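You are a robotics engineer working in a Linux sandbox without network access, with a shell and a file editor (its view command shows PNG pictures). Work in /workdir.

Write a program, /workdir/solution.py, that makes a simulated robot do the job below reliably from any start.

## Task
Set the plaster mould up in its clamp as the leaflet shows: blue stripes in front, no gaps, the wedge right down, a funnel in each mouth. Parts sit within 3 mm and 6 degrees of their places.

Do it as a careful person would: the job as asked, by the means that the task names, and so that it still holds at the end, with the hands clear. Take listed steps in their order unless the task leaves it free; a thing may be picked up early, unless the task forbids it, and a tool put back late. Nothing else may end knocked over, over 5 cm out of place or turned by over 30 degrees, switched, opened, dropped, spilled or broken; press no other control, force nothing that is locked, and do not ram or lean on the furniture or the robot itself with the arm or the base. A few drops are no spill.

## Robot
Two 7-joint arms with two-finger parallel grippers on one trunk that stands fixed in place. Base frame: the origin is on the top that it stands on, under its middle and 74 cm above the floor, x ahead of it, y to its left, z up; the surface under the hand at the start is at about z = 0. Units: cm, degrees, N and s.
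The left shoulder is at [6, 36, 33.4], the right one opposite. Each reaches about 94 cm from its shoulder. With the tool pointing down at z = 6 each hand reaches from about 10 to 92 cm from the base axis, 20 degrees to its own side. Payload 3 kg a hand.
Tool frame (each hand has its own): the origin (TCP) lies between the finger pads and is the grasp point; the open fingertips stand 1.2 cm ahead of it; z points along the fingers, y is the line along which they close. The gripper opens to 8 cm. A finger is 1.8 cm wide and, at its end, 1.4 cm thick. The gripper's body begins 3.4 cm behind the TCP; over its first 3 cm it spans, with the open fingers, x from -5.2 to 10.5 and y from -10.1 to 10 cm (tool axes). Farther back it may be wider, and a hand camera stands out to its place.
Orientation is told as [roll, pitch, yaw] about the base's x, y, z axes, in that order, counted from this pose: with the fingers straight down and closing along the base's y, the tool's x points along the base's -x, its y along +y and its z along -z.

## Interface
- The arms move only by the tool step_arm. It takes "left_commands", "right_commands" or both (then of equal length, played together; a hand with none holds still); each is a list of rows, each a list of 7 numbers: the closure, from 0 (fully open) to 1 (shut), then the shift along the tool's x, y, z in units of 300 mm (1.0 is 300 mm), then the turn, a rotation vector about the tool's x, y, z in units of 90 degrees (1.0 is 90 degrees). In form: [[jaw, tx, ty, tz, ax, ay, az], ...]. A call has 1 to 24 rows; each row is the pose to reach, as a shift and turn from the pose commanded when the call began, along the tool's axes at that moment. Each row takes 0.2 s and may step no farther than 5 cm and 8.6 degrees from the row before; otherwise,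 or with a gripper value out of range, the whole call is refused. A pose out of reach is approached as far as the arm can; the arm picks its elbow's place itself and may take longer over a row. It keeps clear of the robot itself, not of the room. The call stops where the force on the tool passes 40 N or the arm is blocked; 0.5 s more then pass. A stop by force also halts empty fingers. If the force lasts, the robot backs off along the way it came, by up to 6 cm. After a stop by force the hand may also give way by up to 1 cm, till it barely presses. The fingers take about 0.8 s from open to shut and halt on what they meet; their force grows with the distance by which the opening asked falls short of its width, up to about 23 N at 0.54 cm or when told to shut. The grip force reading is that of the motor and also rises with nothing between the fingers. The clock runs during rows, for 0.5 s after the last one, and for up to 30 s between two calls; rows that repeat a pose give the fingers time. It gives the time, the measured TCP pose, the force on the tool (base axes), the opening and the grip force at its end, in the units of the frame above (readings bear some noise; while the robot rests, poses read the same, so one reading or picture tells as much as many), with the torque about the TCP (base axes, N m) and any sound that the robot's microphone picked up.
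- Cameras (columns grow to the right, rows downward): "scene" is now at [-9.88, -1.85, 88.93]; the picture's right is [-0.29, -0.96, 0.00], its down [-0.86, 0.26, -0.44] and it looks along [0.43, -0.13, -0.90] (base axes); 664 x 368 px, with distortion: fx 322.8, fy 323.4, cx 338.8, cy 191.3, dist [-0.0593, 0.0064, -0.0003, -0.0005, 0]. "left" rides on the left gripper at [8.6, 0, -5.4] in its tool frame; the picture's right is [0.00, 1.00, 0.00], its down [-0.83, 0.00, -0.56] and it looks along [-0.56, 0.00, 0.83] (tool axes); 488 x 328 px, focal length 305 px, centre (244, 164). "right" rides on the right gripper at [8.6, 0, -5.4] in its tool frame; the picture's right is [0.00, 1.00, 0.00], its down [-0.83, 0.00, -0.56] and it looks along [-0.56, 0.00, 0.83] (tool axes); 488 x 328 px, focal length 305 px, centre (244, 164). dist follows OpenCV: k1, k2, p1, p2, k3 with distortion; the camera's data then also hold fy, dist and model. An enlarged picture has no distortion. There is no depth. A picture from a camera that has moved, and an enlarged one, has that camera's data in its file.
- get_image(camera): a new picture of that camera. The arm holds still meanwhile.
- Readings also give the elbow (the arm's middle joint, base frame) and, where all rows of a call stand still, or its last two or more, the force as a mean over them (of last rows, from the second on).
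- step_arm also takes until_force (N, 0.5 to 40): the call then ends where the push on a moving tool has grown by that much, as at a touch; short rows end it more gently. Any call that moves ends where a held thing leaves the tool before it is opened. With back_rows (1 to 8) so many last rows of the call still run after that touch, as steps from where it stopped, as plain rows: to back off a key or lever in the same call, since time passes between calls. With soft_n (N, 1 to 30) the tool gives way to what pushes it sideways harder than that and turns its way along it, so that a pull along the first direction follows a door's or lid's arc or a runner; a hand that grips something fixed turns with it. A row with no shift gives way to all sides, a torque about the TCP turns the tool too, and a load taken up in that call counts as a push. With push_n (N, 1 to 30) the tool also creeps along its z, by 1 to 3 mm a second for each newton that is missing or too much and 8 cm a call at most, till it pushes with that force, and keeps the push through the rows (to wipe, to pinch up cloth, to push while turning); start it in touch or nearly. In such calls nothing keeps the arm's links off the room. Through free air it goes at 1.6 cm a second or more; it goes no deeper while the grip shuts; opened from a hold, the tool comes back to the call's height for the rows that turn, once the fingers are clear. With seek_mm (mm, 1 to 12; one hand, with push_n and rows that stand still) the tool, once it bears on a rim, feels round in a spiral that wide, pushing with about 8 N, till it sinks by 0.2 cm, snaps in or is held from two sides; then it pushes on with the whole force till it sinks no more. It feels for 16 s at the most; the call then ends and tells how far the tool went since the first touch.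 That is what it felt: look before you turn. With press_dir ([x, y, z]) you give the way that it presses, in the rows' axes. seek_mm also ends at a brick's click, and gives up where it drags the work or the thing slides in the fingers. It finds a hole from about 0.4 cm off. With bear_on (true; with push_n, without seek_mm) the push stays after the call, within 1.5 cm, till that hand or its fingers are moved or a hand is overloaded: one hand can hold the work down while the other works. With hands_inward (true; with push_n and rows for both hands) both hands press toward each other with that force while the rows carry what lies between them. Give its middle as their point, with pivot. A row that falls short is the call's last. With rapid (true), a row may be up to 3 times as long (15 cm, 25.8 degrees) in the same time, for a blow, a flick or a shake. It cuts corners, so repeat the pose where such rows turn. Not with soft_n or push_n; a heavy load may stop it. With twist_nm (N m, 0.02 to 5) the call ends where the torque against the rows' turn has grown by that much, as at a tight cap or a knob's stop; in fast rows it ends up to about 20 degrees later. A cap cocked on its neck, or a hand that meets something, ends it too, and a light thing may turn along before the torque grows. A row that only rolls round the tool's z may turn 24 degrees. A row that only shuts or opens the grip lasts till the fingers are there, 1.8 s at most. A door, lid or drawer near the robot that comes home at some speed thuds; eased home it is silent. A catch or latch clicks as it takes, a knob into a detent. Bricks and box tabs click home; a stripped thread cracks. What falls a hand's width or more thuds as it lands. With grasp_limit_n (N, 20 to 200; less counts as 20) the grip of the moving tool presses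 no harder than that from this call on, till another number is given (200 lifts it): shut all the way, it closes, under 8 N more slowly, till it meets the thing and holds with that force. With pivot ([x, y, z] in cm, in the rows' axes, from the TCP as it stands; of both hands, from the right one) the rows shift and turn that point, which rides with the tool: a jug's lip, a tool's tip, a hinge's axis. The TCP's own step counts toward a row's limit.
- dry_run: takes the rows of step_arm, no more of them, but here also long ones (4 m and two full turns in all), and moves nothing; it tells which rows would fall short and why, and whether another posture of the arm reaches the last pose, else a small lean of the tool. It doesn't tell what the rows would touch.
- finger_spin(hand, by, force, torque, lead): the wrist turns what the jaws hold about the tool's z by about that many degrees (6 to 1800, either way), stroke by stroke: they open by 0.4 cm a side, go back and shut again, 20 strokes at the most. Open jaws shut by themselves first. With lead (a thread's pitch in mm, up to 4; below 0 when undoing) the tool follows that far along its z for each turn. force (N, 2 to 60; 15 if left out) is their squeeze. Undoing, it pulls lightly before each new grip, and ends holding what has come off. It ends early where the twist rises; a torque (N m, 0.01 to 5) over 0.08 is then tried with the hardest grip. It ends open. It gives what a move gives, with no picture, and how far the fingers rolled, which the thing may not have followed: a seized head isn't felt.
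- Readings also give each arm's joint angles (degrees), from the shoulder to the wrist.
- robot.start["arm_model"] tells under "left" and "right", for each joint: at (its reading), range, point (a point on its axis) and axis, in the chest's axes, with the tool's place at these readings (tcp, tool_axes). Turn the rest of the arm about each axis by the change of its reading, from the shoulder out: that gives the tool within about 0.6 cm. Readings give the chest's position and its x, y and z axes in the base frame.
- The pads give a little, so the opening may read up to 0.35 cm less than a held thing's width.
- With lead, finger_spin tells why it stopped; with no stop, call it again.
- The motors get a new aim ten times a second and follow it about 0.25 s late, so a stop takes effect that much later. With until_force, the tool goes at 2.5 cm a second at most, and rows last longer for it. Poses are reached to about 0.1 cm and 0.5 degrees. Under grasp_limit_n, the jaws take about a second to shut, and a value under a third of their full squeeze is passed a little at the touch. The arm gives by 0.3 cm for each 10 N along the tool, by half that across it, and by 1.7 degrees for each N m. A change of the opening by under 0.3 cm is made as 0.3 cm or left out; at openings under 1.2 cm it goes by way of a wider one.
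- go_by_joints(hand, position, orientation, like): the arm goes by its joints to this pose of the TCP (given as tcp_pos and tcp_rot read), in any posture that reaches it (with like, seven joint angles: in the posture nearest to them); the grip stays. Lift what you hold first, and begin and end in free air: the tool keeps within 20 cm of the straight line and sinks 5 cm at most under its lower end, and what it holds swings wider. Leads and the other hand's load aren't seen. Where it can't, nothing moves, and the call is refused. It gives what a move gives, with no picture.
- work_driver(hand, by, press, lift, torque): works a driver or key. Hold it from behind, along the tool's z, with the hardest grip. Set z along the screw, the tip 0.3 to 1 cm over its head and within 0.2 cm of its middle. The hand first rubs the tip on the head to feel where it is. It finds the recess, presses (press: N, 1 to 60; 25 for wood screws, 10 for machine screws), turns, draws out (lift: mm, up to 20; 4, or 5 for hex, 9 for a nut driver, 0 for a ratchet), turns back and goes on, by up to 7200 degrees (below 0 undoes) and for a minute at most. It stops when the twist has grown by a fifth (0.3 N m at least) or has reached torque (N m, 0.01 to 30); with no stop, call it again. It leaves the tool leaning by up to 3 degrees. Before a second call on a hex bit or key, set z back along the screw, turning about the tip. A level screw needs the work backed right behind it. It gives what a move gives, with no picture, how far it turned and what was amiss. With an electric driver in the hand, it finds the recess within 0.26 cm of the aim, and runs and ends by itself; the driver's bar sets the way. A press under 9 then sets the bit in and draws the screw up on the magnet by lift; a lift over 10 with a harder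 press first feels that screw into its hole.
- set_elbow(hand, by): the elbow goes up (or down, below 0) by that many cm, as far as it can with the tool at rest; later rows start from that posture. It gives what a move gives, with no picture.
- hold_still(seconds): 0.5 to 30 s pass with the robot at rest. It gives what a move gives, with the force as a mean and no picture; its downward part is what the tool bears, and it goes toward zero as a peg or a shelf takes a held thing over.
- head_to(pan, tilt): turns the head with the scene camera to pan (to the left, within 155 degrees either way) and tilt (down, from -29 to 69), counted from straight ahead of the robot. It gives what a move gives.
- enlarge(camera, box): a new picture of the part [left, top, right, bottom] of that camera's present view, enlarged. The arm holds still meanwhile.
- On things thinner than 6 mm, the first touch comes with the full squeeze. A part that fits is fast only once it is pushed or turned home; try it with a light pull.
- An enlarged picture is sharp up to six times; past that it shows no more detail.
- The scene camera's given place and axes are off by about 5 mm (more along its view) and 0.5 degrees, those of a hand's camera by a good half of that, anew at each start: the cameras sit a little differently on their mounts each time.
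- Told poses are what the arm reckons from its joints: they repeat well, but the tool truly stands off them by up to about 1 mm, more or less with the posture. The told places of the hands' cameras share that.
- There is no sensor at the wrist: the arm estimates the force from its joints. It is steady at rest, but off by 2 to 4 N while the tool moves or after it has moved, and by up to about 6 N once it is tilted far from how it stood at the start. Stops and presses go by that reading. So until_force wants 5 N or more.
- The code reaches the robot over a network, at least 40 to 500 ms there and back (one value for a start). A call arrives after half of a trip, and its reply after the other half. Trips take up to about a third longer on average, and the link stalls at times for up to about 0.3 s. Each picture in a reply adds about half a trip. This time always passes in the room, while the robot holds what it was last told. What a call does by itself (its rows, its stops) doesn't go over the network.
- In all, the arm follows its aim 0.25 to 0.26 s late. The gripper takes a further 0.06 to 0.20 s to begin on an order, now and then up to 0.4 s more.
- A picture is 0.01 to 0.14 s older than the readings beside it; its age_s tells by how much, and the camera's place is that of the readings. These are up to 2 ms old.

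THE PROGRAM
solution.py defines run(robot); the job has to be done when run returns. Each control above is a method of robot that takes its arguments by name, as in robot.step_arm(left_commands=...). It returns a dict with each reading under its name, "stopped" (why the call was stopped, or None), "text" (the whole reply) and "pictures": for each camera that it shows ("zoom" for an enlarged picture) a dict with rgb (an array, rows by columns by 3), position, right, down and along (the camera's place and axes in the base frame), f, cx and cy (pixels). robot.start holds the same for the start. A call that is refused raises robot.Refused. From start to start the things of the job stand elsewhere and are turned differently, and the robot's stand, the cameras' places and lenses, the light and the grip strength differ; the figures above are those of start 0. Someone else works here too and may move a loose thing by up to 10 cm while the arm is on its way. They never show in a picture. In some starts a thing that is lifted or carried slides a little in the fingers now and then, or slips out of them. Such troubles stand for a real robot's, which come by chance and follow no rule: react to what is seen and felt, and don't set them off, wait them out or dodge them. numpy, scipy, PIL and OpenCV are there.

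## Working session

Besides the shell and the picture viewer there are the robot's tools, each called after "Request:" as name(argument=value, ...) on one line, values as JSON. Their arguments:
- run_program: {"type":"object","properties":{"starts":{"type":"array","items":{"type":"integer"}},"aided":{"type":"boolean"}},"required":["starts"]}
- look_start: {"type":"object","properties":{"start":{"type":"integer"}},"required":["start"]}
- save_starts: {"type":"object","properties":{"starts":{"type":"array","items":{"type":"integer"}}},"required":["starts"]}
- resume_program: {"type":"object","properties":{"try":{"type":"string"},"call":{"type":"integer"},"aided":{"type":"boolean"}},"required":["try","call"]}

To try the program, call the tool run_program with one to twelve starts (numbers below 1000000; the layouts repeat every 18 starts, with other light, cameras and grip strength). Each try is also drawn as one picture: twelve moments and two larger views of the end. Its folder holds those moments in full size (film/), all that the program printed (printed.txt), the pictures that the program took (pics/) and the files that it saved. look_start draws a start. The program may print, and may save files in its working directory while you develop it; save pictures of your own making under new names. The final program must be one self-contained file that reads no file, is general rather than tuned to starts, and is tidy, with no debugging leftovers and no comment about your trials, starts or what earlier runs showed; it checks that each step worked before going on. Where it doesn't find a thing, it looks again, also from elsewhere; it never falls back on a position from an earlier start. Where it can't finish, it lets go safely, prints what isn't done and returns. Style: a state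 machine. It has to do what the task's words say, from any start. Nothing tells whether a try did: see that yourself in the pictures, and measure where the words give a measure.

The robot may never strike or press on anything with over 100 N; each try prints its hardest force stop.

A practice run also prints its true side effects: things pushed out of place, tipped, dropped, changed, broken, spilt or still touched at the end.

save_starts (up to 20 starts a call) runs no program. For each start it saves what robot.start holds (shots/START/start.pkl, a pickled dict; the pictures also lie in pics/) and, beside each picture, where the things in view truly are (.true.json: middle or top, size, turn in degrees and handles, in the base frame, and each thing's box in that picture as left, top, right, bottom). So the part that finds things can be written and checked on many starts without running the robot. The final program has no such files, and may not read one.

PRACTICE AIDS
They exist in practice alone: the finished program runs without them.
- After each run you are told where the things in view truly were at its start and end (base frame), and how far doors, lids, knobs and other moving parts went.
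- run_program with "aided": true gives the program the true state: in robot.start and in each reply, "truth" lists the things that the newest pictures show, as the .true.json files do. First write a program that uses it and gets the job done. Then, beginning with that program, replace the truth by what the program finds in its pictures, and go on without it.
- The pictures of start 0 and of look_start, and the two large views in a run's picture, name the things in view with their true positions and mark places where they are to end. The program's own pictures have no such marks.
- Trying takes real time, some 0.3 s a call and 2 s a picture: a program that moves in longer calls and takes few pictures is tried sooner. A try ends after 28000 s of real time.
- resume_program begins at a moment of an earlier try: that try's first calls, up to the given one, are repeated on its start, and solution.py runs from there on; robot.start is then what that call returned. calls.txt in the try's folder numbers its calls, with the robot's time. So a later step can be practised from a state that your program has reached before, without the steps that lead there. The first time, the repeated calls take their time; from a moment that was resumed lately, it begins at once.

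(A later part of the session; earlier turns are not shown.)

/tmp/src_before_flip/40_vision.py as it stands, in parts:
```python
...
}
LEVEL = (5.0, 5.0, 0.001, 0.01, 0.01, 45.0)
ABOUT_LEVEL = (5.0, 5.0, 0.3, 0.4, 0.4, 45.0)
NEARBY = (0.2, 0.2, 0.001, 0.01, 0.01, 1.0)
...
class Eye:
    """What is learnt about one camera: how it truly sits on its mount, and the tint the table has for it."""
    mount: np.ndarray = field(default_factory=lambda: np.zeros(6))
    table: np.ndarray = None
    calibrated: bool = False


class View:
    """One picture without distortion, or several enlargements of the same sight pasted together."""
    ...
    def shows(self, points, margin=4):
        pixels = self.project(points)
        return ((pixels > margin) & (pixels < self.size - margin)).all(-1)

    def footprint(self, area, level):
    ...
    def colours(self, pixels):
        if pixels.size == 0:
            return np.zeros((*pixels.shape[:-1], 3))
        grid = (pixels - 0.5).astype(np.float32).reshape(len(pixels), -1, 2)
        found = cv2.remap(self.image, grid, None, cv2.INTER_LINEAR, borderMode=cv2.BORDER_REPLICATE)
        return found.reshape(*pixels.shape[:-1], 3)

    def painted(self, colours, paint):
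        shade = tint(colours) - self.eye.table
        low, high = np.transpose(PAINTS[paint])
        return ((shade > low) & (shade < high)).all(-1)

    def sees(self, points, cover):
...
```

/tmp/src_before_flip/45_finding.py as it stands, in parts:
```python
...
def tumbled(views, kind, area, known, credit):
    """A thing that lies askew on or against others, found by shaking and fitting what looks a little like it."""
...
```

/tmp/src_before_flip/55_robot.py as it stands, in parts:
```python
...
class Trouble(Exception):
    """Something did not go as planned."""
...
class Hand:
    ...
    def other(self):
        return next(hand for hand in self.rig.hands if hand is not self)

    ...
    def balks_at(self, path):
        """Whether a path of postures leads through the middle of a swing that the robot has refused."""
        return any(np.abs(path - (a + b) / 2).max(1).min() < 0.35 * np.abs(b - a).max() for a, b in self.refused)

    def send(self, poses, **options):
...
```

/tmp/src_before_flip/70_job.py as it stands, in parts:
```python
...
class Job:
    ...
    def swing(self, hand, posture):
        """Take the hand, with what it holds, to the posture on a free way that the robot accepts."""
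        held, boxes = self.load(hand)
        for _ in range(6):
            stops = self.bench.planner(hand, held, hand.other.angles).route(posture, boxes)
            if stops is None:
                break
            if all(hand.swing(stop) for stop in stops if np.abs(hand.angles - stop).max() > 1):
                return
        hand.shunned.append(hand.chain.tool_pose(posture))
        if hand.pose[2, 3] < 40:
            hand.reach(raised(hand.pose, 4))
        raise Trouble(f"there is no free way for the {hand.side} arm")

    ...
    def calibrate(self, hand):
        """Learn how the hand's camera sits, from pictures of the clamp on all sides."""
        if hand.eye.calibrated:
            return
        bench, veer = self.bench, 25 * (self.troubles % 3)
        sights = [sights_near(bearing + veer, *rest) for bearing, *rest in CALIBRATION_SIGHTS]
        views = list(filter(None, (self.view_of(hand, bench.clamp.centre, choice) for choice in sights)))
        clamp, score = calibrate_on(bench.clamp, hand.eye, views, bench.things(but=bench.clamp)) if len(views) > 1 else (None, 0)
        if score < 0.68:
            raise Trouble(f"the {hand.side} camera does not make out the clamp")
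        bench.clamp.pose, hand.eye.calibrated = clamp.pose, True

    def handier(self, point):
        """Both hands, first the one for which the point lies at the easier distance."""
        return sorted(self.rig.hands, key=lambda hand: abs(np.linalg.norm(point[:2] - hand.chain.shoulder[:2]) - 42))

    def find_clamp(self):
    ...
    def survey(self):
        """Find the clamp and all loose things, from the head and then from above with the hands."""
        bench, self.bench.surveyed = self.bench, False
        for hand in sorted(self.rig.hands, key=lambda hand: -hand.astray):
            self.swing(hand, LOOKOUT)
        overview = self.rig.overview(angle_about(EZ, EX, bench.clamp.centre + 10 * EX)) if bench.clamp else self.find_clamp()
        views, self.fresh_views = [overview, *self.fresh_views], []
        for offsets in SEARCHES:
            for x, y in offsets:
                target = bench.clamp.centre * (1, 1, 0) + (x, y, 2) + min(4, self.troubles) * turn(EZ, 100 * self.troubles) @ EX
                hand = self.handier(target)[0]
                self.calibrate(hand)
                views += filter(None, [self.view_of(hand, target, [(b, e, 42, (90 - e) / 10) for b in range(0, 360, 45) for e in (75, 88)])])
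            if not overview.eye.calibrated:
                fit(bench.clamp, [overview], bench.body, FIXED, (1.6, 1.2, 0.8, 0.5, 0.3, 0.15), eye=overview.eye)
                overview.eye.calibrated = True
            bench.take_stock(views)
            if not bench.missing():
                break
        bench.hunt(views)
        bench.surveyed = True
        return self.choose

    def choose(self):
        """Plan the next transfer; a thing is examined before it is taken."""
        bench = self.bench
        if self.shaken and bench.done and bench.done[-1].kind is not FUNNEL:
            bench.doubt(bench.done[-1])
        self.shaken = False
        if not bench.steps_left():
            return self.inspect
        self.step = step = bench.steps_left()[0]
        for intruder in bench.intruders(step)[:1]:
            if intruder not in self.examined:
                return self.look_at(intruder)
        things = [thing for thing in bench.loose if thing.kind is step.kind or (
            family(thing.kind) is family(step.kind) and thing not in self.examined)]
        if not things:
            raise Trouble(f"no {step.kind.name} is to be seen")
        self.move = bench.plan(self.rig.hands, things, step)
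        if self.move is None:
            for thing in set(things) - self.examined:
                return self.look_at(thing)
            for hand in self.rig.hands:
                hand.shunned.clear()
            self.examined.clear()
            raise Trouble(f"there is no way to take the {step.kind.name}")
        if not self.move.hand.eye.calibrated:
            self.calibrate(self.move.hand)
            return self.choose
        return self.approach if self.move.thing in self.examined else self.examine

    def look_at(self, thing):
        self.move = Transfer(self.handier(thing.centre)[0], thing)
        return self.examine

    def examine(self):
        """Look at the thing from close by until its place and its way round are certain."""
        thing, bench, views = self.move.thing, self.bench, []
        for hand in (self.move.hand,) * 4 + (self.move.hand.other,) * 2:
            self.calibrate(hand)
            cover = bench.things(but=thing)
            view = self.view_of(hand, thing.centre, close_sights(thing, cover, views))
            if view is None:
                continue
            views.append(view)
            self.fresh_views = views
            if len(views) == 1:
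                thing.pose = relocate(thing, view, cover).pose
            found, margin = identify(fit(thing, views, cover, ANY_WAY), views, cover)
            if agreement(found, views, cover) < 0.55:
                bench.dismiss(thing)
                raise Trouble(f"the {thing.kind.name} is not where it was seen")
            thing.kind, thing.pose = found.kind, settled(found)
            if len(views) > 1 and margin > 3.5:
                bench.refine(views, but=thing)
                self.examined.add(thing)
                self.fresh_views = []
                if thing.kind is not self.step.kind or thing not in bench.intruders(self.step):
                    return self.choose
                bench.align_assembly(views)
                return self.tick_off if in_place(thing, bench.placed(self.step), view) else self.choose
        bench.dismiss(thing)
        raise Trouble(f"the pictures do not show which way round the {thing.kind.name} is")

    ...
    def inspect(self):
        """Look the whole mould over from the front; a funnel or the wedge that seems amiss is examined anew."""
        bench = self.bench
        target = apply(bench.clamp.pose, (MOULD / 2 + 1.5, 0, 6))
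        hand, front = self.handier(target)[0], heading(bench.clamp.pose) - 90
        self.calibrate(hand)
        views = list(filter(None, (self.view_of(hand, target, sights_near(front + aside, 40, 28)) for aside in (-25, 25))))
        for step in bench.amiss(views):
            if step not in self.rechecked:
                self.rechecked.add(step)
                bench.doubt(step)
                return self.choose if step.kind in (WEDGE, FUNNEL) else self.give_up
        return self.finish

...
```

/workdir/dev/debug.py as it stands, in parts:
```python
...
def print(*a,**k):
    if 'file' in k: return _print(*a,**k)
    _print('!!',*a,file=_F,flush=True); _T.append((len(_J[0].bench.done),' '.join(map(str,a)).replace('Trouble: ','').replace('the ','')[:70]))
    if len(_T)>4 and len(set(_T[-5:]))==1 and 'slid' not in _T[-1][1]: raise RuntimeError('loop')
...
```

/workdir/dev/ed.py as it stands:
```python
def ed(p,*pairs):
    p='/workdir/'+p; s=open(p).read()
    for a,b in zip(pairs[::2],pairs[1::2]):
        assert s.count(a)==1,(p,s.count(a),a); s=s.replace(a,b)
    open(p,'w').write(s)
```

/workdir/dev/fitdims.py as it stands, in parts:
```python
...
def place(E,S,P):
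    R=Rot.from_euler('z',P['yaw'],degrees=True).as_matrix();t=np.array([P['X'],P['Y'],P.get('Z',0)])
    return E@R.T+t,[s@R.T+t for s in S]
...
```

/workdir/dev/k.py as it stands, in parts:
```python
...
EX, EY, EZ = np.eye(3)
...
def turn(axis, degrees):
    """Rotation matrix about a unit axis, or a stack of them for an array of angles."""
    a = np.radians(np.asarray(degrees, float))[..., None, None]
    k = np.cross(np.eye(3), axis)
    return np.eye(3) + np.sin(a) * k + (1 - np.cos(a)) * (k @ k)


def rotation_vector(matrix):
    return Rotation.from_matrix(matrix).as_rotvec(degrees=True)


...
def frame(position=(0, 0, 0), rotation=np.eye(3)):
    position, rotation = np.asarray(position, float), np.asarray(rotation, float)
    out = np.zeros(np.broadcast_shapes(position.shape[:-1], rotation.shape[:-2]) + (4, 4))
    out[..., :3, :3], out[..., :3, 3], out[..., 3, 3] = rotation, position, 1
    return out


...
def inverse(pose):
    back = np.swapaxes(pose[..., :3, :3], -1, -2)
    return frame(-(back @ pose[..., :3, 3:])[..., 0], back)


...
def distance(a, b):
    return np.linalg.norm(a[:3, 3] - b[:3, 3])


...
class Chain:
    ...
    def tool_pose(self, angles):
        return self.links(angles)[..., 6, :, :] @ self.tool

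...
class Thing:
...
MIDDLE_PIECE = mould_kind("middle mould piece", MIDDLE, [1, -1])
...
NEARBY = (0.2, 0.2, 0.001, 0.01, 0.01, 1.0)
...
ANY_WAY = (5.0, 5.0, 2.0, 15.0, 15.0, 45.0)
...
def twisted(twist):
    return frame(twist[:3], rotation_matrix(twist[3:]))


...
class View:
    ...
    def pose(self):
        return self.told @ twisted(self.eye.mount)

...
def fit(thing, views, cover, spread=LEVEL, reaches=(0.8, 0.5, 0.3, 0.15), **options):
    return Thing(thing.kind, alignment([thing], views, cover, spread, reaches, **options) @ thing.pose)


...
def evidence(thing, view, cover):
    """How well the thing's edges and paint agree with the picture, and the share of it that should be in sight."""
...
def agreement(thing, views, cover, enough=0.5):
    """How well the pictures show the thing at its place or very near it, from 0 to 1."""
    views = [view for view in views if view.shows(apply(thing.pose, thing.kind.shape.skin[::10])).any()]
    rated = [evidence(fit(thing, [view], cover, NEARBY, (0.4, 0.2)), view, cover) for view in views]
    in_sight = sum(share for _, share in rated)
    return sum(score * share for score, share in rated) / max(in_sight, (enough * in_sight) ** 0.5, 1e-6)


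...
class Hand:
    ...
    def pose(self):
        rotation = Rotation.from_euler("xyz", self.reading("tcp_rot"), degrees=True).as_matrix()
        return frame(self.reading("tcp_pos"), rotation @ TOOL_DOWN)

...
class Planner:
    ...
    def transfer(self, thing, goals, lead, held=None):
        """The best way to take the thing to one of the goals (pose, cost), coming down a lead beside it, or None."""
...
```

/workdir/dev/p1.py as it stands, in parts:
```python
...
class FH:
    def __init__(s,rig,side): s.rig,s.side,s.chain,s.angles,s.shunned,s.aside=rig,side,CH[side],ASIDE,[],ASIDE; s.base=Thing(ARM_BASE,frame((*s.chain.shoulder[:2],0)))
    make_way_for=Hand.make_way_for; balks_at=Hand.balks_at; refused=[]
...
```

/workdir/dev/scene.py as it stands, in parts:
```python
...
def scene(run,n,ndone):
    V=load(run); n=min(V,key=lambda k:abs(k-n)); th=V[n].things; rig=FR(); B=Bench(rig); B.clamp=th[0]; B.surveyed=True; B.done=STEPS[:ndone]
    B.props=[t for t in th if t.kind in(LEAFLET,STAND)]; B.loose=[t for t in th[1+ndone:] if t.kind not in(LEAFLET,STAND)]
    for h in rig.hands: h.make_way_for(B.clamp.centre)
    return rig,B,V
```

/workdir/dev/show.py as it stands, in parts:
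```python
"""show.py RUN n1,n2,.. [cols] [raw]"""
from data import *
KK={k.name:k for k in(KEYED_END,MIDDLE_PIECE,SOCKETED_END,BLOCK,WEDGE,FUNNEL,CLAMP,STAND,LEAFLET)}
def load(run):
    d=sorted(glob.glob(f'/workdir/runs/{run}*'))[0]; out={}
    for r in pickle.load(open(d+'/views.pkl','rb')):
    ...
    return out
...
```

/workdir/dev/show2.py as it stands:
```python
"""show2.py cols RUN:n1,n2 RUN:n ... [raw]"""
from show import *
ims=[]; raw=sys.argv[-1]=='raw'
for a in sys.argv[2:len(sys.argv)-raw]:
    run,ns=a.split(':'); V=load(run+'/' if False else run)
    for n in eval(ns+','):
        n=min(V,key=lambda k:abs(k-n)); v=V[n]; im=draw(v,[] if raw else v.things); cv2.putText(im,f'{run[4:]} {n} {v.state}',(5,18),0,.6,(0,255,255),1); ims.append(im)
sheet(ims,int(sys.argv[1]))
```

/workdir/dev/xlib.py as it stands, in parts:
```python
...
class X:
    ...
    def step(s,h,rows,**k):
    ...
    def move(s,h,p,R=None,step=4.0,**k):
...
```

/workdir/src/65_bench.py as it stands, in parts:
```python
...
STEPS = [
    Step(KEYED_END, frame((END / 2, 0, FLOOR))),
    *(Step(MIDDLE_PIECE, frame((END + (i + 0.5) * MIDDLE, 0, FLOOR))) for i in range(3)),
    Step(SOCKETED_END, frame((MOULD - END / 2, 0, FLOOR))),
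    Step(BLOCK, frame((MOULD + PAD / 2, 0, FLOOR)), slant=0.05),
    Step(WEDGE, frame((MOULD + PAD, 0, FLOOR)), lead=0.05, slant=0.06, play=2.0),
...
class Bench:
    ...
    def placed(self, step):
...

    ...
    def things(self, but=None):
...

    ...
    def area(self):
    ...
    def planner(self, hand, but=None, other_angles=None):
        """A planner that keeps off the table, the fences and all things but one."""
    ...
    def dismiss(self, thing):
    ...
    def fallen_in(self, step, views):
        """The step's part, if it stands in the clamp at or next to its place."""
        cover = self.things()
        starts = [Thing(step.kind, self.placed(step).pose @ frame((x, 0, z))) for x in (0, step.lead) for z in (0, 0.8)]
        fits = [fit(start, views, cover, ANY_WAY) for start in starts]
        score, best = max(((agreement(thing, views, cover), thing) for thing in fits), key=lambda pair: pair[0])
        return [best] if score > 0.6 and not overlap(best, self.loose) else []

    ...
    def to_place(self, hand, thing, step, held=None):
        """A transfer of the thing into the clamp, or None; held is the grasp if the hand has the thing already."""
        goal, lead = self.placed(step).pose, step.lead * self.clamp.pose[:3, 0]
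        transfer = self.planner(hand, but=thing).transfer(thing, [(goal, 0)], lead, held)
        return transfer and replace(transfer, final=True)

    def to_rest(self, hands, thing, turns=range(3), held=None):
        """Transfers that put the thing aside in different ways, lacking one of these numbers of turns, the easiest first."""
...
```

```bash
cd /workdir/dev; sed -n 183,243p ../src/45_finding.py; awk '/slipped/{s=1} s' ../runs/024_start105/log.txt | grep -v ' look F\|  #.* step' | awk '/== survey/{s=1;print} /== choose/{s=0} !s||/^!!|tumbled|middle/' | cut -c1-150 | sed 's/  */ /g' | head -60
```

```text
def relocate(thing, view, cover):
    """The thing as a first close picture shows it, which may be a little off the place where it was seen from afar."""
    starts = [Thing(thing.kind, shifted(thing.pose, (x, y, 0))) for x, y in ((0, 0), (1, 0), (-1, 0), (0, 1), (0, -1))]
    return max((settle_on(start, view, cover) for start in starts), key=lambda pair: pair[0])[1]


def settled(thing):
    """The thing's pose, with a funnel turned about its own axis so that its y is level."""
    if thing.kind is not FUNNEL:
        return thing.pose
    up = thing.pose[2, :3]
    return thing.pose @ frame(rotation=turn(EZ, np.degrees(np.arctan2(up[1], up[0])) if abs(up[2]) < 0.98 else 0))


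def held_pose(thing, view, tool, cover):
    """Where a thing is in the jaws; it may have slid down or turned between the pads since it was last seen."""
    def attempt(drop, degrees, spread=TURNED_IN_JAWS):
        start = Thing(thing.kind, raised(tool @ frame(rotation=turn(EY, degrees)) @ inverse(tool) @ thing.pose, -drop))
        found = fit(start, [view], cover, spread, (0.5, 0.3, 0.15, 0.08), axes=axes)
        score, share = evidence(found, view, cover)
        return score * min(1.0, share / 0.25), found.pose

    level = unit(np.cross(tool[:3, 1], EZ))
    axes = np.transpose([level, tool[:3, 1], np.cross(level, tool[:3, 1])])
    (score, pose), turned = attempt(0, 0, SLID_IN_JAWS), attempt(0, 0)
    score, pose = turned if turned[0] > score + 0.06 else (score, pose)
    if score < 0.75:
        starts = itertools.product(np.arange(-0.6, 3.7, 0.6), range(-30, 31, 10))
        rival = max((attempt(*start) for start in starts), key=lambda pair: pair[0])
        score, pose = rival if rival[0] > max(0.6, score + 0.15) else (score, pose)
    return pose if score > 0.5 else thing.pose


def offsets(thing, other):
    """How far points of the thing are from the same points of the other; a funnel may be turned about its axis."""
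    points = np.array([(0, 0, 0), (0, 0, 4.0)]) if thing.kind is FUNNEL else thing.kind.shape.corners
    return apply(thing.pose, points) - apply(other.pose, points)


def mismatch(thing, other):
    return np.linalg.norm(offsets(thing, other), axis=1).max()


def in_place(thing, place, view, tolerance=0.35):
    """Whether a thing sits at the place; along the line of sight a picture tells that less well."""
    errors = np.array([offsets(Thing(thing.kind, thing.pose @ symmetry), place) for symmetry in symmetries(thing.kind)])
    sight = unit(place.centre - view.pose[:3, 3])
    return np.linalg.norm(errors - 0.6 * (errors @ sight)[..., None] * sight, axis=2).max(1).min() < tolerance


def close_sights(thing, cover, earlier):
    """Sights for examining a thing: from the side, unhidden, showing two faces, and unlike the earlier views."""
    sights, facing = [], heading(thing.pose @ frame(rotation=turn(EZ, 90)))
    for bearing, elevation, reach in itertools.product(facing + np.arange(15, 360, 30), (42, 54, 66), (21, 27)):
        direction = turn(EZ, bearing) @ turn(EY, -elevation) @ EX
        points, eye = apply(thing.pose, thing.kind.shape.skin[::20]), thing.centre + reach * direction
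        hidden = np.any([o.kind.shape.hides(apply(inverse(o.pose), points), apply(inverse(o.pose), eye)) for o in cover], 0).mean()
        alike = sum(max(0, 50 - angle_of(direction, view.pose[:3, 3] - thing.centre)) / 12 for view in earlier)
        askew = abs(abs(np.cos(np.radians(bearing - facing))) - 0.8)
        sights.append((bearing, elevation, reach, 5 * hidden + alike + 2 * askew + abs(elevation - 48) / 15 + (reach - 21) / 10))
    return sorted(sights, key=lambda sight: sight[3])
!! Trouble: the middle mould piece slipped from the jaws.
== recover #163
== survey #167
 tumbled middle mould piece []
 middle[ 21.52 -29.83 -0.08][ -0. -0. 110.5]
== choose #211
== examine #211
 #212 t430 go_b l 1.0 p[48.27, 20.15, 37.73] r[-0.7, -2.7, 18.5] F[-0.4, -1.1, -0.5] w7.99 q[22, -20, -1, 134, -2, 64, 40] 
 #213 t432 go_b l 5.0 p[31.89, 2.81, 17.06] r[0.3, -1.8, 45.4] F[1.0, 1.3, 1.1] w7.99 q[52, -5, 0, 152, -3, 34, 100] 
 identify middle mould piece margin 4.0
 agreement middle mould piece 0.69
 #216 t442 go_b l 2.0 p[38.64, 1.36, 16.13] r[0.0, -13.7, 135.9] F[-0.1, 0.4, 0.4] w7.99 q[44, 10, 3, 132, 0, 52, -178] 
 identify middle mould piece margin 8.0
 agreement middle mould piece 0.58
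 in_place middle[ 5.13 -0.04 1.24][0.1 0.4 0.2] 0.11 True 
 middle[ 5.13 -0.04 1.24][0.1 0.4 0.2] 
== tick_off #218
== choose #218
 9s step2 left middle[ 21.71 -29.82 -0.04][ -0. -0. 110.5] aside[ 24. -11.] cost10.4 grasp[ 0. -1.9 5.7] z[ 0. -0.09 -1. ] x[ 0. -1. 0.
== examine #218
 #219 t457 go_b l 5.0 p[13.16, -5.1, 18.81] r[0.2, -13.8, -144.1] F[-0.9, -0.1, 0.7] w7.99 q[68, -9, 10, 155, 28, 31, -89] 
 identify middle mould piece margin 0.0
 agreement middle mould piece 0.92
 #222 t461 go_b l 17.0 p[15.6, -9.69, 18.89] r[-0.1, -13.8, -173.4] F[0.0, 0.5, 0.0] w7.99 q[106, 1, -31, 141, 21, 42, -115] 
 identify middle mould piece margin 0.0
 agreement middle mould piece 0.97
 #225 t465 go_b l 18.0 p[15.58, -9.78, 18.89] r[-0.1, -13.8, -173.8] F[-0.5, 0.5, 0.3] w7.99 q[106, 1, -31, 141, 21, 43, -115] 
 identify middle mould piece margin 0.0
 agreement middle mould piece 0.98
 #228 t468 go_b l 1.0 p[13.69, -4.82, 18.89] r[-0.1, -13.8, -143.9] F[-2.6, -0.6, 0.4] w7.99 q[88, -10, -11, 155, 22, 31, -85] 
 identify middle mould piece margin 0.0
 agreement middle mould piece 0.97
 #231 t474 go_b l 0.0 p[41.65, 9.0, 38.8] r[-4.2, -11.9, -81.6] F[-0.2, -0.6, 1.1] w7.99 q[39, -22, -5, 135, 11, 63, -53] 
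 #232 t476 go_b l 1.0 p[40.96, 42.13, 58.99] r[1.8, -4.7, -10.0] F[0.1, 0.5, -0.1] w7.99 q[-9, -35, 0, 115, 0, 95, -20] 
 #233 t480 go_b r 1.0 p[59.3, -20.54, 43.44] r[-30.7, 55.7, 122.8] F[-0.5, 1.5, -0.7] w7.99 q[15, -16, 6, 135, -77, 36, -61] 
 #234 t482 go_b r 2.0 p[41.31, -2.54, 24.8] r[23.8, 40.1, -118.5] F[-0.6, 0.5, -0.4] w7.99 q[28, -8, 9, 146, -116, 7, -82] 
 #235 t484 go_b r 5.0 p[15.29, -12.43, 12.39] r[0.6, 9.9, -48.8] F[-2.0, -1.7, 0.2] w7.99 q[37, 2, 15, 156, -155, -22, -102] 
 #236 t485 go_b r 1.0 p[4.25, -10.53, 16.38] r[0.3, 10.3, -24.2] F[-0.3, -2.6, -0.1] w7.99 q[62, -5, 17, 155, -156, -30, -98] 
 identify middle mould piece margin 0.0
 agreement middle mould piece 0.94
 #239 t490 go_b r 2.0 p[11.27, -12.36, 15.21] r[0.7, 10.8, -37.1] F[-1.3, -0.7, 0.0] w7.99 q[40, -5, 19, 158, -153, -28, -108] 
 #240 t493 go_b r 3.0 p[37.73, 1.55, 23.44] r[15.3, 33.0, -130.1] F[-1.6, 0.4, 1.3] w7.99 q[32, -7, 13, 149, -72, 12, -111] 
 #241 t496 go_b r 1.0 p[13.6, -4.85, 18.79] r[0.0, -13.9, -144.2] F[0.5, -2.5, -1.0] w7.99 q[71, -19, 2, 161, 12, 50, -152] 
 identify middle mould piece margin 0.0
 agreement middle mould piece 0.94
!! Trouble: the pictures do not show which way round the middle mould piece is.
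== recover #243
== survey #246
 tumbled middle mould piece []
 middle[ 21.39 -29.64 -0.04][ -0. -0. 110.]
== choose #292
 10s step2 left middle[ 21.39 -29.64 -0.04][ -0. -0. 110.] aside[ 24. -11.] cost10.3 grasp[ 0. -1.9 5.7] z[ 0. -0.09 -1. ] x[ 0. -1. 0.09
== examine #292
 #293 t615 go_b l 1.0 p[43.53, 8.39, 39.66] r[-3.8, -9.7, -96.2] F[-1.4, -0.2, 0.9] w7.99 q[35, -17, -2, 128, 10, 68, -68] 
 #294 t617 go_b l 10.0 p[15.23, -9.89, 18.73] r[0.0, -13.8, -174.6] F[-0.9, 0.3, 0.3] w7.99 q[72, 1, 4, 141, 20, 42, -115] 
 identify middle mould piece margin 0.0
 agreement middle mould piece 1.00
 #297 t620 go_b l 2.0 p[13.7, -4.89, 18.95] r[0.1, -14.0, -144.5] F[-1.5, 0.0, 1.6] w7.99 q[76, -10, 2, 155, 26, 32, -89] 
 identify middle mould piece margin 0.0
 agreement middle mould piece 0.97
```

```bash
cd /workdir/dev; python3 show2.py 3 024_start105:221,224,230,238,243,215; grep -n "Trouble\|== choose" ../runs/024_start105/log.txt | tail -30 | cut -c1-80 | tr '\n' ' '
```

```text
593:== choose #523 594:!! Trouble: no middle mould piece is to be seen. 637:== choose #573 672:!! Trouble: the pictures do not show which way round the middle mould piece  711:== choose #647 712:!! Trouble: no middle mould piece is to be seen. 751:== choose #694 752:!! Trouble: no middle mould piece is to be seen. 794:== choose #743 829:!! Trouble: the pictures do not show which way round the middle mould piece  869:== choose #817 870:!! Trouble: no middle mould piece is to be seen. 909:== choose #864 910:!! Trouble: no middle mould piece is to be seen. 951:== choose #913 952:!! Trouble: no middle mould piece is to be seen. 993:== choose #962 994:!! Trouble: no middle mould piece is to be seen. 1034:== choose #1010 1070:!! Trouble: the pictures do not show which way round the middle mould piece 1109:==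 choose #1084 1110:!! Trouble: no middle mould piece is to be seen. 1151:== choose #1133 1152:!! Trouble: no middle mould piece is to be seen. 1192:== choose #1181 1193:!! Trouble: no middle mould piece is to be seen. 1232:== choose #1229 1233:!! Trouble: no middle mould piece is to be seen. 1275:== choose #1279 1276:!! Trouble: no middle mould piece is to be seen. 
```

View /workdir/v/a.png

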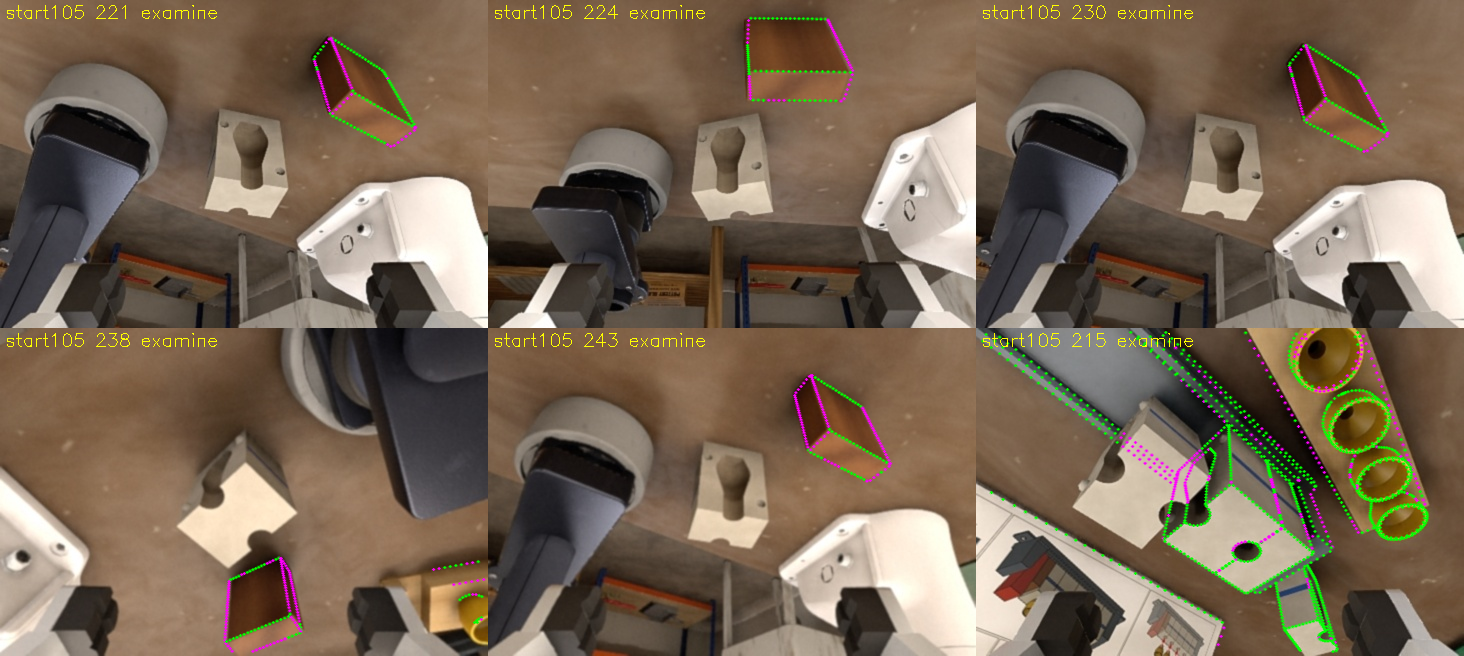

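```bash
cd /workdir/dev; sed -n 88,162p ../src/45_finding.py; grep -n "^ *middle\[\|tumbled\|in_place\|slipped" ../runs/024_start105/log.txt | sed -n 1,28p | cut -c1-120 | sed 's/  */ /g'; grep -B8 "slipped" ../runs/024_start105/log.txt | cut -c1-140
```

```text
WEDGE_SLANT, FUNNEL_SIDE = unit((10.4, 0, -1.29)), unit((0.92, 0, 0.39))
TEMPLATES = [
    Template(LEAFLET, base=0.7, level=1.2, band=2.5, yaws=FACING, tries=8, bare=[(x, -2, 0) for x in np.linspace(-20, 20, 14)]),
    Template(CLAMP, level=1.4, band=1.1, yaws=FACING), Template(STAND, yaws=HALF),
    Template(MIDDLE_PIECE, yaws=HALF, tries=8), Template(KEYED_END, tries=10), Template(BLOCK, yaws=HALF, tries=3),
    Template(WEDGE, base=0.5), Template(WEDGE, -WEDGE_SLANT), Template(FUNNEL, base=0.9, yaws=ROUND, tries=8),
    Template(FUNNEL, FUNNEL_SIDE, level=1.8, band=1.8, tries=4, odds=0.9),
    Template(FUNNEL, -EZ, level=1.0, band=1.2, yaws=ROUND, odds=0.8), Template(KEYED_END, EX, odds=0.85),
    Template(MIDDLE_PIECE, EX, odds=0.85), Template(WEDGE, EY, odds=0.85), Template(WEDGE, -EY, odds=0.85),
    *(Template(kind, up, yaws=HALF, odds=0.8) for kind, up in (
        (MIDDLE_PIECE, EY), (MIDDLE_PIECE, -EZ), (KEYED_END, -EX), (KEYED_END, EY), (KEYED_END, -EZ), (BLOCK, EX), (BLOCK, EY))),
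]


def overlap(thing, others, allowed=0.7):
    solid = [other.boxes for other in others if STAND not in (thing.kind, other.kind)]
    return bool(solid) and thing.kind.boxes.gap(thing.pose, Boxes.joined(solid))[0] < -allowed


def settle_on(guess, view, cover):
    """The best of several fits from near a rough guess; long things have many parallel edges to mistake."""
    starts = [guess, Thing(WEDGE, about(guess.centre, EZ, 180) @ guess.pose)] if guess.kind is WEDGE else [guess]
    if guess.kind.shape.radius > 8:
        starts = [Thing(guess.kind, guess.pose @ frame((x, y, 0))) for x in (-1, 0, 1) for y in np.arange(-1.5, 1.6, 0.5)]
    spread = ABOUT_LEVEL if guess.kind.shape.radius > 8 else LEVEL
    fits = [fit(start, [view], cover, spread, reaches=(0.7, 0.4, 0.2)) for start in starts]
    return max(((evidence(thing, view, cover)[0], thing) for thing in fits), key=lambda pair: pair[0])


def sightings(views, kinds, area, known, intrusion):
    """What single pictures seem to show resting on the table, no deeper in known things than the intrusion."""
    for view, template in itertools.product(views, [template for template in TEMPLATES if template.kind in kinds]):
        guesses = (Thing(template.kind, pose) for pose in template.match(view, area))
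        guesses = (guess for guess in guesses if not overlap(guess, known, intrusion)
                   and view.sees(apply(guess.pose, guess.kind.shape.corners), known).any())
        for guess in itertools.islice(guesses, template.tries):
            yield *settle_on(guess, view, known), template.odds, view


def discover(views, wanted, area, known, bar=0.45, credit=lambda thing: 1):
    """The wanted kinds of things, at most as often as they are listed, that the pictures show in the area."""
    candidates = [(odds * credit(thing), thing) for score, thing, odds, _ in sightings(views, wanted, area, known, 1.2) if score > 0.35]
    rated, wanted, found = [(odds * agreement(thing, views, known), odds, thing) for odds, thing in candidates], list(wanted), []
    for score, odds, thing in sorted(rated, key=lambda candidate: -candidate[0]):
        others = known + found
        if score > 0.3 and thing.kind in wanted and not overlap(thing, others):
            if odds * agreement(thing, views, others, enough=0.3 * len(views) ** 0.5) > bar:
                wanted.remove(thing.kind)
                found.append(thing)
    return found


def tumbled(views, kind, area, known, credit):
    """A thing that lies askew on or against others, found by shaking and fitting what looks a little like it."""
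    dice = np.random.default_rng(0)

    def rated(start, view):
        thing = fit(start, [other for other in views if other.shows(start.centre)], known, ANY_WAY)
        possible = not overlap(thing, known) and apply(thing.pose, kind.shape.corners)[:, 2].min() > -0.7
        return credit(thing) * agreement(thing, views, known, enough=1.2) if possible else 0, thing, view

    def shaken(thing, view):
        nearer = dice.choice([0, 4]) * abs(dice.normal()) * unit(view.pose[:3, 3] - thing.centre)
        twist = np.r_[dice.normal(0, 0.6, 3) + nearer, dice.normal(0, dice.choice([8, 25]), 3)]
        return rated(Thing(kind, frame(thing.centre) @ twisted(twist) @ frame(-thing.centre) @ thing.pose), view)

    pool = [rated(thing, view) for score, thing, _, view in sightings(views, [kind], area, known, 4) if score > 0.2]
    for breadth in (12, 8, 4, 2):
        best = []
        for entry in sorted(pool, key=lambda entry: -entry[0]):
            if all(mismatch(entry[1], other) > 2 for _, other, _ in best):
                best.append(entry)
        pool = best[:breadth] + [shaken(thing, view) for _, thing, view in best[:breadth] for _ in range(10)]
    return [thing for score, thing, _ in sorted(pool, key=lambda entry: -entry[0])[:1] if score > 0.62]

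41: middle[ 21.73 -29.8 -0. ][ -0. -0. 110.5]
42: middle[29.49 8.73 0. ][ -0. 0. -177.7]
49: middle[-19.01 2.46 0. ][ -0. 0. -95.3]
113: in_place keyed [ 1.66 -0.1 1.38][-0.8 -1.8 -0.1] 0.32 True 
129: middle[29.35 8.65 0.04][0. 0.2 2.8] 
140: middle[29.31 8.73 0.04][0. 0.2 2.8] 
167: in_place middle[ 5.18 -0.01 1.23][-0.3 -0.8 0.1] 0.11 True 
184: middle[-19. 3.18 -0.11][ 0.1 -0.1 -95.9] 
195: middle[-19.03 3.15 -0.11][ 0.1 -0.1 -95.9] 
213:!! Trouble: the middle mould piece slipped from the jaws.
243: tumbled middle mould piece []
248: middle[ 21.52 -29.83 -0.08][ -0. -0. 110.5]
265: in_place middle[ 5.13 -0.04 1.24][0.1 0.4 0.2] 0.11 True 
266: middle[ 5.13 -0.04 1.24][0.1 0.4 0.2] 
333: tumbled middle mould piece []
343: middle[ 21.39 -29.64 -0.04][ -0. -0. 110.]
406: tumbled middle mould piece []
407: tumbled middle mould piece []
417: middle[ 21.56 -29.46 -0.04][ -0. -0. 110.6]
482: tumbled middle mould piece []
483: tumbled middle mould piece []
525: tumbled middle mould piece ['middle[10.48 2.32 1.34][-15. 2. 178.1]']
526: tumbled middle mould piece []
536: middle[10.48 2.32 1.34][-15. 2. 178.1]
548: in_place middle[10.34 2.21 1.83][12.4 -0.2 -0.1] 2.68 False 
549: middle[10.34 2.21 1.83][12.4 -0.2 -0.1] 
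562: middle[10.39 2.14 1.83][12.4 -0.2 -0.1] 
589: in_place middle[ 9.39 -0.03 1.33][ 0.1 0.3 -0.2] 0.21 True 
== lower #156
  #158 look F[-0.7  0.  -1. ] p[34.67 -1.84 18.12]
   hold d [ 0.01  0.   -0.03] [-0.  0.  0.] 
  #159 t321 step r [ 0.41  0.16 -0.04] {'until_force': 8} p[34.48, -2.25, 18.08] r[0.0, -5.1, 90.6] F[-1.3, -1.4, -1.3] w5.61   
  #160 t325 step r [-0.54 -0.04  8.96] {'until_force': 8} p[35.08, -0.8, 12.0] r[-0.7, -5.6, 90.4] F[2.5, 1.3, 6.3] w0.0 stopped in row 17 (
  #161 t326 step r [-0.06 -0.01 -0.6 ]  p[35.1, -0.85, 12.25] r[-0.4, -5.4, 90.4] F[-0.7, -1.3, -1.8] w0.0   
  #163 look F[-0.8 -1.4 -1.9] p[35.1  -0.83 12.28]
   hold d [0. 0. 0.] [0. 0. 0.] 
!! Trouble: the middle mould piece slipped from the jaws.
```

```bash
cd /workdir/dev; sed -n 15,86p ../src/45_finding.py
```

```text
class Template:
    """The level outline by which a thing that rests one way up is known from above."""

    def __init__(self, kind, up=EZ, base=0.0, level=None, band=0.8, yaws=(0, 360), tries=2, odds=1.0, bare=()):
        self.kind, self.pose, self.tries, self.odds, shape = kind, resting(kind, up, base), tries, odds, kind.shape
        self.bare = apply(self.pose, np.reshape(bare, (-1, 3)))[:, :2]
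        points, skin, rotation = apply(self.pose, shape.points), apply(self.pose, shape.skin), self.pose[:3, :3]
        tangents, upward = shape.tangents @ rotation.T, shape.normals @ rotation[2]
        above = apply(inverse(self.pose), (0, -1, 500))
        on_top = (shape.skin_normals @ rotation[2] > 0.3) & ~shape.hides(shape.skin, above)
        self.level = np.median(skin[on_top, 2]) if level is None else level
        edge = (upward.max(1) > 0.05) & (shape.sharp | (upward.min(1) <= 0.05)) & ~shape.hides(shape.points, above)
        edge = self.spread(edge & (np.abs(points[:, 2] - self.level) < band) & (np.abs(tangents[:, 2]) < 0.95), 50)
        self.outline, self.slopes = points[edge, :2], np.degrees(np.arctan2(tangents[edge, 1], tangents[edge, 0]))
        self.inside = skin[self.spread(on_top & (np.abs(skin[:, 2] - self.level) < band), 16), :2]
        self.radius = np.linalg.norm(np.r_[self.outline, self.inside, self.bare], axis=1).max()
        self.yaws = np.arange(*yaws, min(12.0, 36 / self.radius))

    @staticmethod
    def spread(mask, count):
        chosen = np.flatnonzero(mask)
        return chosen[np.linspace(0, len(chosen) - 1, min(count, len(chosen))).astype(int)]

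    def flatten(self, view, area):
        """The picture as it lies on this template's level, and the place of each of its cells."""
        xs, ys = (np.arange(low - self.radius - 1, high + self.radius + 1, CELL) for low, high in area)
        places = np.stack(np.meshgrid(xs, ys, [self.level], indexing="ij"), -1)[:, :, 0]
        pixels = view.project(places)
        steps = [np.gradient(pixels, axis=axis) / 4 for axis in (0, 1)]
        flat = sum(view.colours(pixels + a * steps[0] + b * steps[1]) for a in (-1, 1) for b in (-1, 1)) / 4
        return flat, view.shows(places), places

    def match(self, view, area):
        """Likely poses within the area, the best first."""
        area = view.footprint(area, self.level)
        if area is None:
            return []
        flat, shown, places = self.flatten(view, area)
        paint = (view.painted(flat, self.kind.colour) & shown).astype(np.uint8)
        if paint.sum() < 20:
            return []
        gx, gy = (cv2.Sobel(flat, -1, *order) / 4 / np.sqrt(flat.mean(2, keepdims=True) / 100 + 0.1) for order in ((0, 1), (1, 0)))
        xx, xy, yy = (gx * gx).sum(2), (gx * gy).sum(2), (gy * gy).sum(2)
        angles = np.radians(np.arange(DIRECTIONS) * 180 / DIRECTIONS).astype(np.float32)
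        across = [np.sqrt(np.abs(xx * s * s - 2 * xy * s * c + yy * c * c)) for s, c in zip(np.sin(angles), np.cos(angles))]
        strength = [np.clip((across[i] - 1.6 * across[i - DIRECTIONS // 2] - 3) / 4, 0, 5) for i in range(DIRECTIONS)]
        answers = [np.rint((a + cv2.dilate(a, None)) / 2).astype(np.uint8) for a in strength]
        margin = int(self.radius / CELL) + 2
        rows, columns = np.array(paint.shape) - 2 * margin

        def window(image, offset):
            i, j = margin + np.rint(offset / CELL).astype(int)
            return image[i:i + rows, j:j + columns]

        best, best_yaw = np.zeros((rows, columns), np.int16), np.zeros((rows, columns))
        for yaw in self.yaws:
            spin = turn(EZ, yaw)[:2, :2].T
            directions = np.rint((self.slopes + yaw) * DIRECTIONS / 180).astype(int) % DIRECTIONS
            edges = sum(window(answers[d], offset) for d, offset in zip(directions, self.outline @ spin))
            painted = sum(window(paint, offset) for offset in self.inside @ spin).astype(np.int16)
            score = edges * (painted - sum(window(paint, offset) for offset in self.bare @ spin))
            best_yaw[score > best] = yaw
            best = np.maximum(best, score)
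        share = best / (5 * len(self.outline) * len(self.inside))
        peaks, poses = np.argwhere((best == cv2.dilate(best, np.ones((7, 7)))) & (share > 0.2)), []
        for i, j in sorted(peaks, key=lambda peak: -share[tuple(peak)])[:200]:
            pose = frame((*places[i + margin, j + margin, :2], 0), turn(EZ, best_yaw[i, j])) @ self.pose
            if all(distance(pose, other) > max(1.0, self.radius / 10) for other in poses):
                poses.append(pose)
        return poses
```

```bash
cd /workdir/dev; cat > e_tmp.py <<'E'
from ed import ed
ed('src/40_vision.py',
'''    calibrated: bool = False
''','''    calibrated: bool = False
    failures: int = 0
    blind: bool = False
''',
'''        return ((pixels > margin) & (pixels < self.size - margin)).all(-1)
''','''        return ((pixels > margin) & (pixels < self.size - margin)).all(-1) & (not self.eye.blind)
''',
'''        return ((shade > low) & (shade < high)).all(-1)
''','''        glaring = (colours.max(-1) > 250) & (paint in PALE_PAINTS)
        return ((shade > low) & (shade < high)).all(-1) | glaring
''',
'''LEVEL = (5.0, 5.0, 0.001, 0.01, 0.01, 45.0)
ABOUT''','''PALE_PAINTS = ("cream", "paper", "yellow")
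LEVEL = (5.0, 5.0, 0.001, 0.01, 0.01, 45.0)
ABOUT''')
ed('src/55_robot.py',
'''        return any(np.abs(path - (a + b) / 2).max(1).min() < 0.35 * np.abs(b - a).max() for a, b in self.refused)
''','''        return any(np.abs(path - (a + b) / 2).max(1).min() < min(25, 0.35 * np.abs(b - a).max()) for a, b in self.refused)
''')
ed('src/65_bench.py',
'''        """The step's part, if it stands in the clamp at or next to its place."""''','''        """The step's part, if it stands in or on the clamp at or next to its place."""''',
'''        starts = [Thing(step.kind, self.placed(step).pose @ frame((x, 0, z))) for x in (0, step.lead) for z in (0, 0.8)]
''','''        shifts = itertools.product((0, 1, 2.2), (0, -1.8, 1.8), (0, 0.8))
        starts = [Thing(step.kind, self.placed(step).pose @ frame(shift)) for shift in shifts]
''',
'''        transfer = self.planner(hand, but=thing).transfer(thing, [(goal, 0)], lead, held)
''','''        transfer = None if hand.eye.blind else self.planner(hand, but=thing).transfer(thing, [(goal, 0)], lead, held)
''')
ed('src/70_job.py',
'''        hand.shunned.append(hand.chain.tool_pose(posture))
''','''        hand.shunned.append(hand.chain.tool_pose(posture))
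        hand.refused.clear()
''',
'''        """Learn how the hand's camera sits, from pictures of the clamp on all sides."""
        if hand.eye.calibrated:
            return
        bench, veer = self.bench, 25 * (self.troubles % 3)
''','''        """Learn how the hand's camera sits, from pictures of the clamp on all sides; one that keeps failing is done without."""
        if hand.eye.calibrated or hand.eye.blind:
            return
        bench, veer = self.bench, 25 * (hand.eye.failures % 3)
''',
'''        if score < 0.68:
''','''        if score < 0.68:
            hand.eye.failures += 1
            hand.eye.blind = hand.eye.failures >= 3 and hand.other.eye.calibrated
''',
'''        """Both hands, first the one for which the point lies at the easier distance."""
        return sorted(self.rig.hands, key=lambda hand: abs(np.linalg.norm(point[:2] - hand.chain.shoulder[:2]) - 42))
''','''        """The seeing hand for which the point lies at the easiest distance; one whose camera has failed may go last."""
        def unease(hand):
            return hand.eye.blind, hand.eye.failures >= 3, abs(np.linalg.norm(point[:2] - hand.chain.shoulder[:2]) - 42)

        return min(self.rig.hands, key=unease)
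''',
'hand = self.handier(target)[0]\n','hand = self.handier(target)\n',
'self.handier(thing.centre)[0]','self.handier(thing.centre)',
'self.handier(target)[0], heading','self.handier(target), heading',
'''        if not self.move.hand.eye.calibrated:
            self.calibrate(self.move.hand)
''','''        if not (self.move.hand.eye.calibrated or self.move.hand.eye.blind):
            self.calibrate(self.move.hand)
''',
'''        """Look at the thing from close by until its place and its way round are certain."""
''','''        """Look at the thing from close by until its place and its way round are certain, or else put it in plainer view."""
''',
'''            self.calibrate(hand)
            cover = bench.things(but=thing)
''','''            hand = hand.other if hand.eye.blind else hand
            self.calibrate(hand)
            cover = bench.things(but=thing)
''',
'''        bench.dismiss(thing)
        raise Trouble(f"the pictures do not show which way round the {thing.kind.name} is")
''','''        aside = next(bench.to_rest(self.rig.hands, thing), None) if views else None
        if aside is None:
            bench.dismiss(thing)
            raise Trouble(f"the pictures do not show which way round the {thing.kind.name} is")
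        self.move, self.fresh_views = aside, []
        return self.approach
''')
E
python3 e_tmp.py; python3 - <<'E'
from ed import ed
ed('src/70_job.py','''        """The seeing hand for which the point lies at the easiest distance; one whose camera has failed may go last."""
        def unease(hand):
            return hand.eye.blind, hand.eye.failures >= 3, abs(np.linalg.norm(point[:2] - hand.chain.shoulder[:2]) - 42)
''','''        """The hand for which the point lies at the easier distance, unless its camera keeps failing."""
        def unease(hand):
            return hand.eye.blind, hand.eye.failures // 2, abs(np.linalg.norm(point[:2] - hand.chain.shoulder[:2]) - 42)
''')
ed('dev/p1.py',"s.base=Thing","s.eye=Eye(); s.base=Thing")
E
cd ..; python3 dev/build.py dev/debug.py; cd dev; cat > s9.py <<'E'
from scene import *
rig,B,V=scene('024_start105',215,2); views=[v for n,v in V.items() if 167<n<212]
print([round(v.n) for v in views]); t0=time.time(); r=B.fallen_in(STEPS[2],views); print([(inverse(B.clamp.pose)@t.pose)[:3,3].round(2) for t in r],time.time()-t0)
E
python3 s9.py
```

```text
[181, 185, 188, 192, 196, 199, 202, 207, 210]
[] 6.977828025817871
```

```bash
cd /workdir/dev; cat >> s9.py <<'E'
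cover=B.things(); true=Thing(MIDDLE_PIECE,B.clamp.pose@frame((10.34,2.21,1.83),turn(EX,12.4)))
print([(t.kind.name[:5],(inverse(B.clamp.pose)@t.pose)[:3,3].round(1).tolist()) for t in B.loose])
print(agreement(true,views,cover),[np.round(evidence(fit(true,[v],cover,NEARBY),v,cover),2).tolist() for v in views])
for sh in itertools.product((0, 1, 2.2), (0, 1.8), (0, 0.8)):
    t=fit(Thing(MIDDLE_PIECE,B.placed(STEPS[2]).pose@frame(sh)),views,cover,ANY_WAY); T=inverse(B.clamp.pose)@t.pose; print(sh,T[:3,3].round(1),rotation_vector(T[:3,:3]).round(),round(agreement(t,views,cover),2))
E
python3 s9.py
```

```text
[181, 185, 188, 192, 196, 199, 202, 207, 210]
[] 7.045844078063965
[('wedge', [41.6, -6.9, 1.5]), ('press', [24.1, -19.0, -0.1]), ('middl', [21.7, -29.8, -0.0]), ('funne', [7.3, -10.0, 0.9]), ('funne', [2.7, -9.2, 0.9]), ('funne', [-1.9, -8.4, 0.9]), ('socke', [-10.2, 4.2, 0.0]), ('funne', [-6.3, -7.5, 0.9]), ('middl', [5.1, -0.0, 1.2])]
0.8774804533215276 [[0.95, 1.0], [0.0, 0.0], [1.0, 1.0], [1.0, 0.44], [0.87, 0.27], [0.91, 0.97], [0.95, 0.27], [0.86, 1.0], [0.96, 0.42]]
(0, 0, 0) [9.1 0.2 1.1] [1. 3. 0.] 0.43
(0, 0, 0.8) [ 9.1 -0.1  1.1] [-3.  3.  2.] 0.45
(0, 1.8, 0) [8.9 2.2 1.2] [3. 4. 0.] 0.32
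(0, 1.8, 0.8) [8.7 1.9 1.7] [0. 5. 6.] 0.38
(1, 0, 0) [10.  -0.2  1. ] [-5.  2.  1.] 0.54
(1, 0, 0.8) [10.1 -0.2  1.4] [-5.  1.  0.] 0.53
(1, 1.8, 0) [10.2  2.1  1.4] [1. 1. 1.] 0.42
(1, 1.8, 0.8) [10.2  1.9  1.7] [-1.  1.  0.] 0.43
(2.2, 0, 0) [11.2 -0.   0.4] [-3. -1.  2.] 0.31
(2.2, 0, 0.8) [11.3 -0.2  1.6] [-3. -2. -4.] 0.35
(2.2, 1.8, 0) [11.5  2.1  1.3] [ 3. -2. -2.] 0.29
(2.2, 1.8, 0.8) [11.2  2.   1.8] [ 2. -1. -3.] 0.33
```

```bash
cd /workdir/dev; cat > e_tmp.py <<'E'
from ed import ed
ed('src/65_bench.py',
'''        shifts = itertools.product((0, 1, 2.2), (0, -1.8, 1.8), (0, 0.8))
        starts = [Thing(step.kind, self.placed(step).pose @ frame(shift)) for shift in shifts]
''','''        twists = [(x, y, z, roll, 0, 0) for x in (0, 1, 2) for y, z, roll in ((0, 0, 0), (0, 0.8, 0), (1.6, 0.6, 11), (-1.6, 0.6, -11))]
        starts = [Thing(step.kind, self.placed(step).pose @ twisted(twist)) for twist in twists]
''',
'''        """The step's part, if it stands in or on the clamp at or next to its place."""''','''        """The step's part, if it stands in the clamp or with one foot on a rail, at or next to its place."""''')
ed('src/45_finding.py','for breadth in (12, 8, 4, 2):','for breadth in (12, 8, 6, 4, 3, 2, 2):',
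'dice = np.random.default_rng(0)\n\n    def rated','dice = np.random.default_rng(len(views))\n\n    def rated')
E
python3 e_tmp.py; cd ..; python3 dev/build.py dev/debug.py; cd dev; head -3 s9.py > s10.py; cat >> s10.py <<'E'
for vs in (views,views[:4],[v for n,v in V.items() if 246<n<293]):
    t0=time.time(); r=tumbled(vs,MIDDLE_PIECE,B.area(),B.things(),B.credit); print([(inverse(B.clamp.pose)@t.pose)[:3,3].round(2) for t in r],time.time()-t0)
E
python3 s10.py
```

```text
[181, 185, 188, 192, 196, 199, 202, 207, 210]
[array([10.33,  2.16,  1.76])] 4.945470571517944
[array([10.31,  2.19,  1.7 ])] 114.78363752365112
[array([10.38,  2.11,  1.78])] 47.55899357795715
[array([10.31,  2.16,  1.8 ])] 85.67217421531677
```

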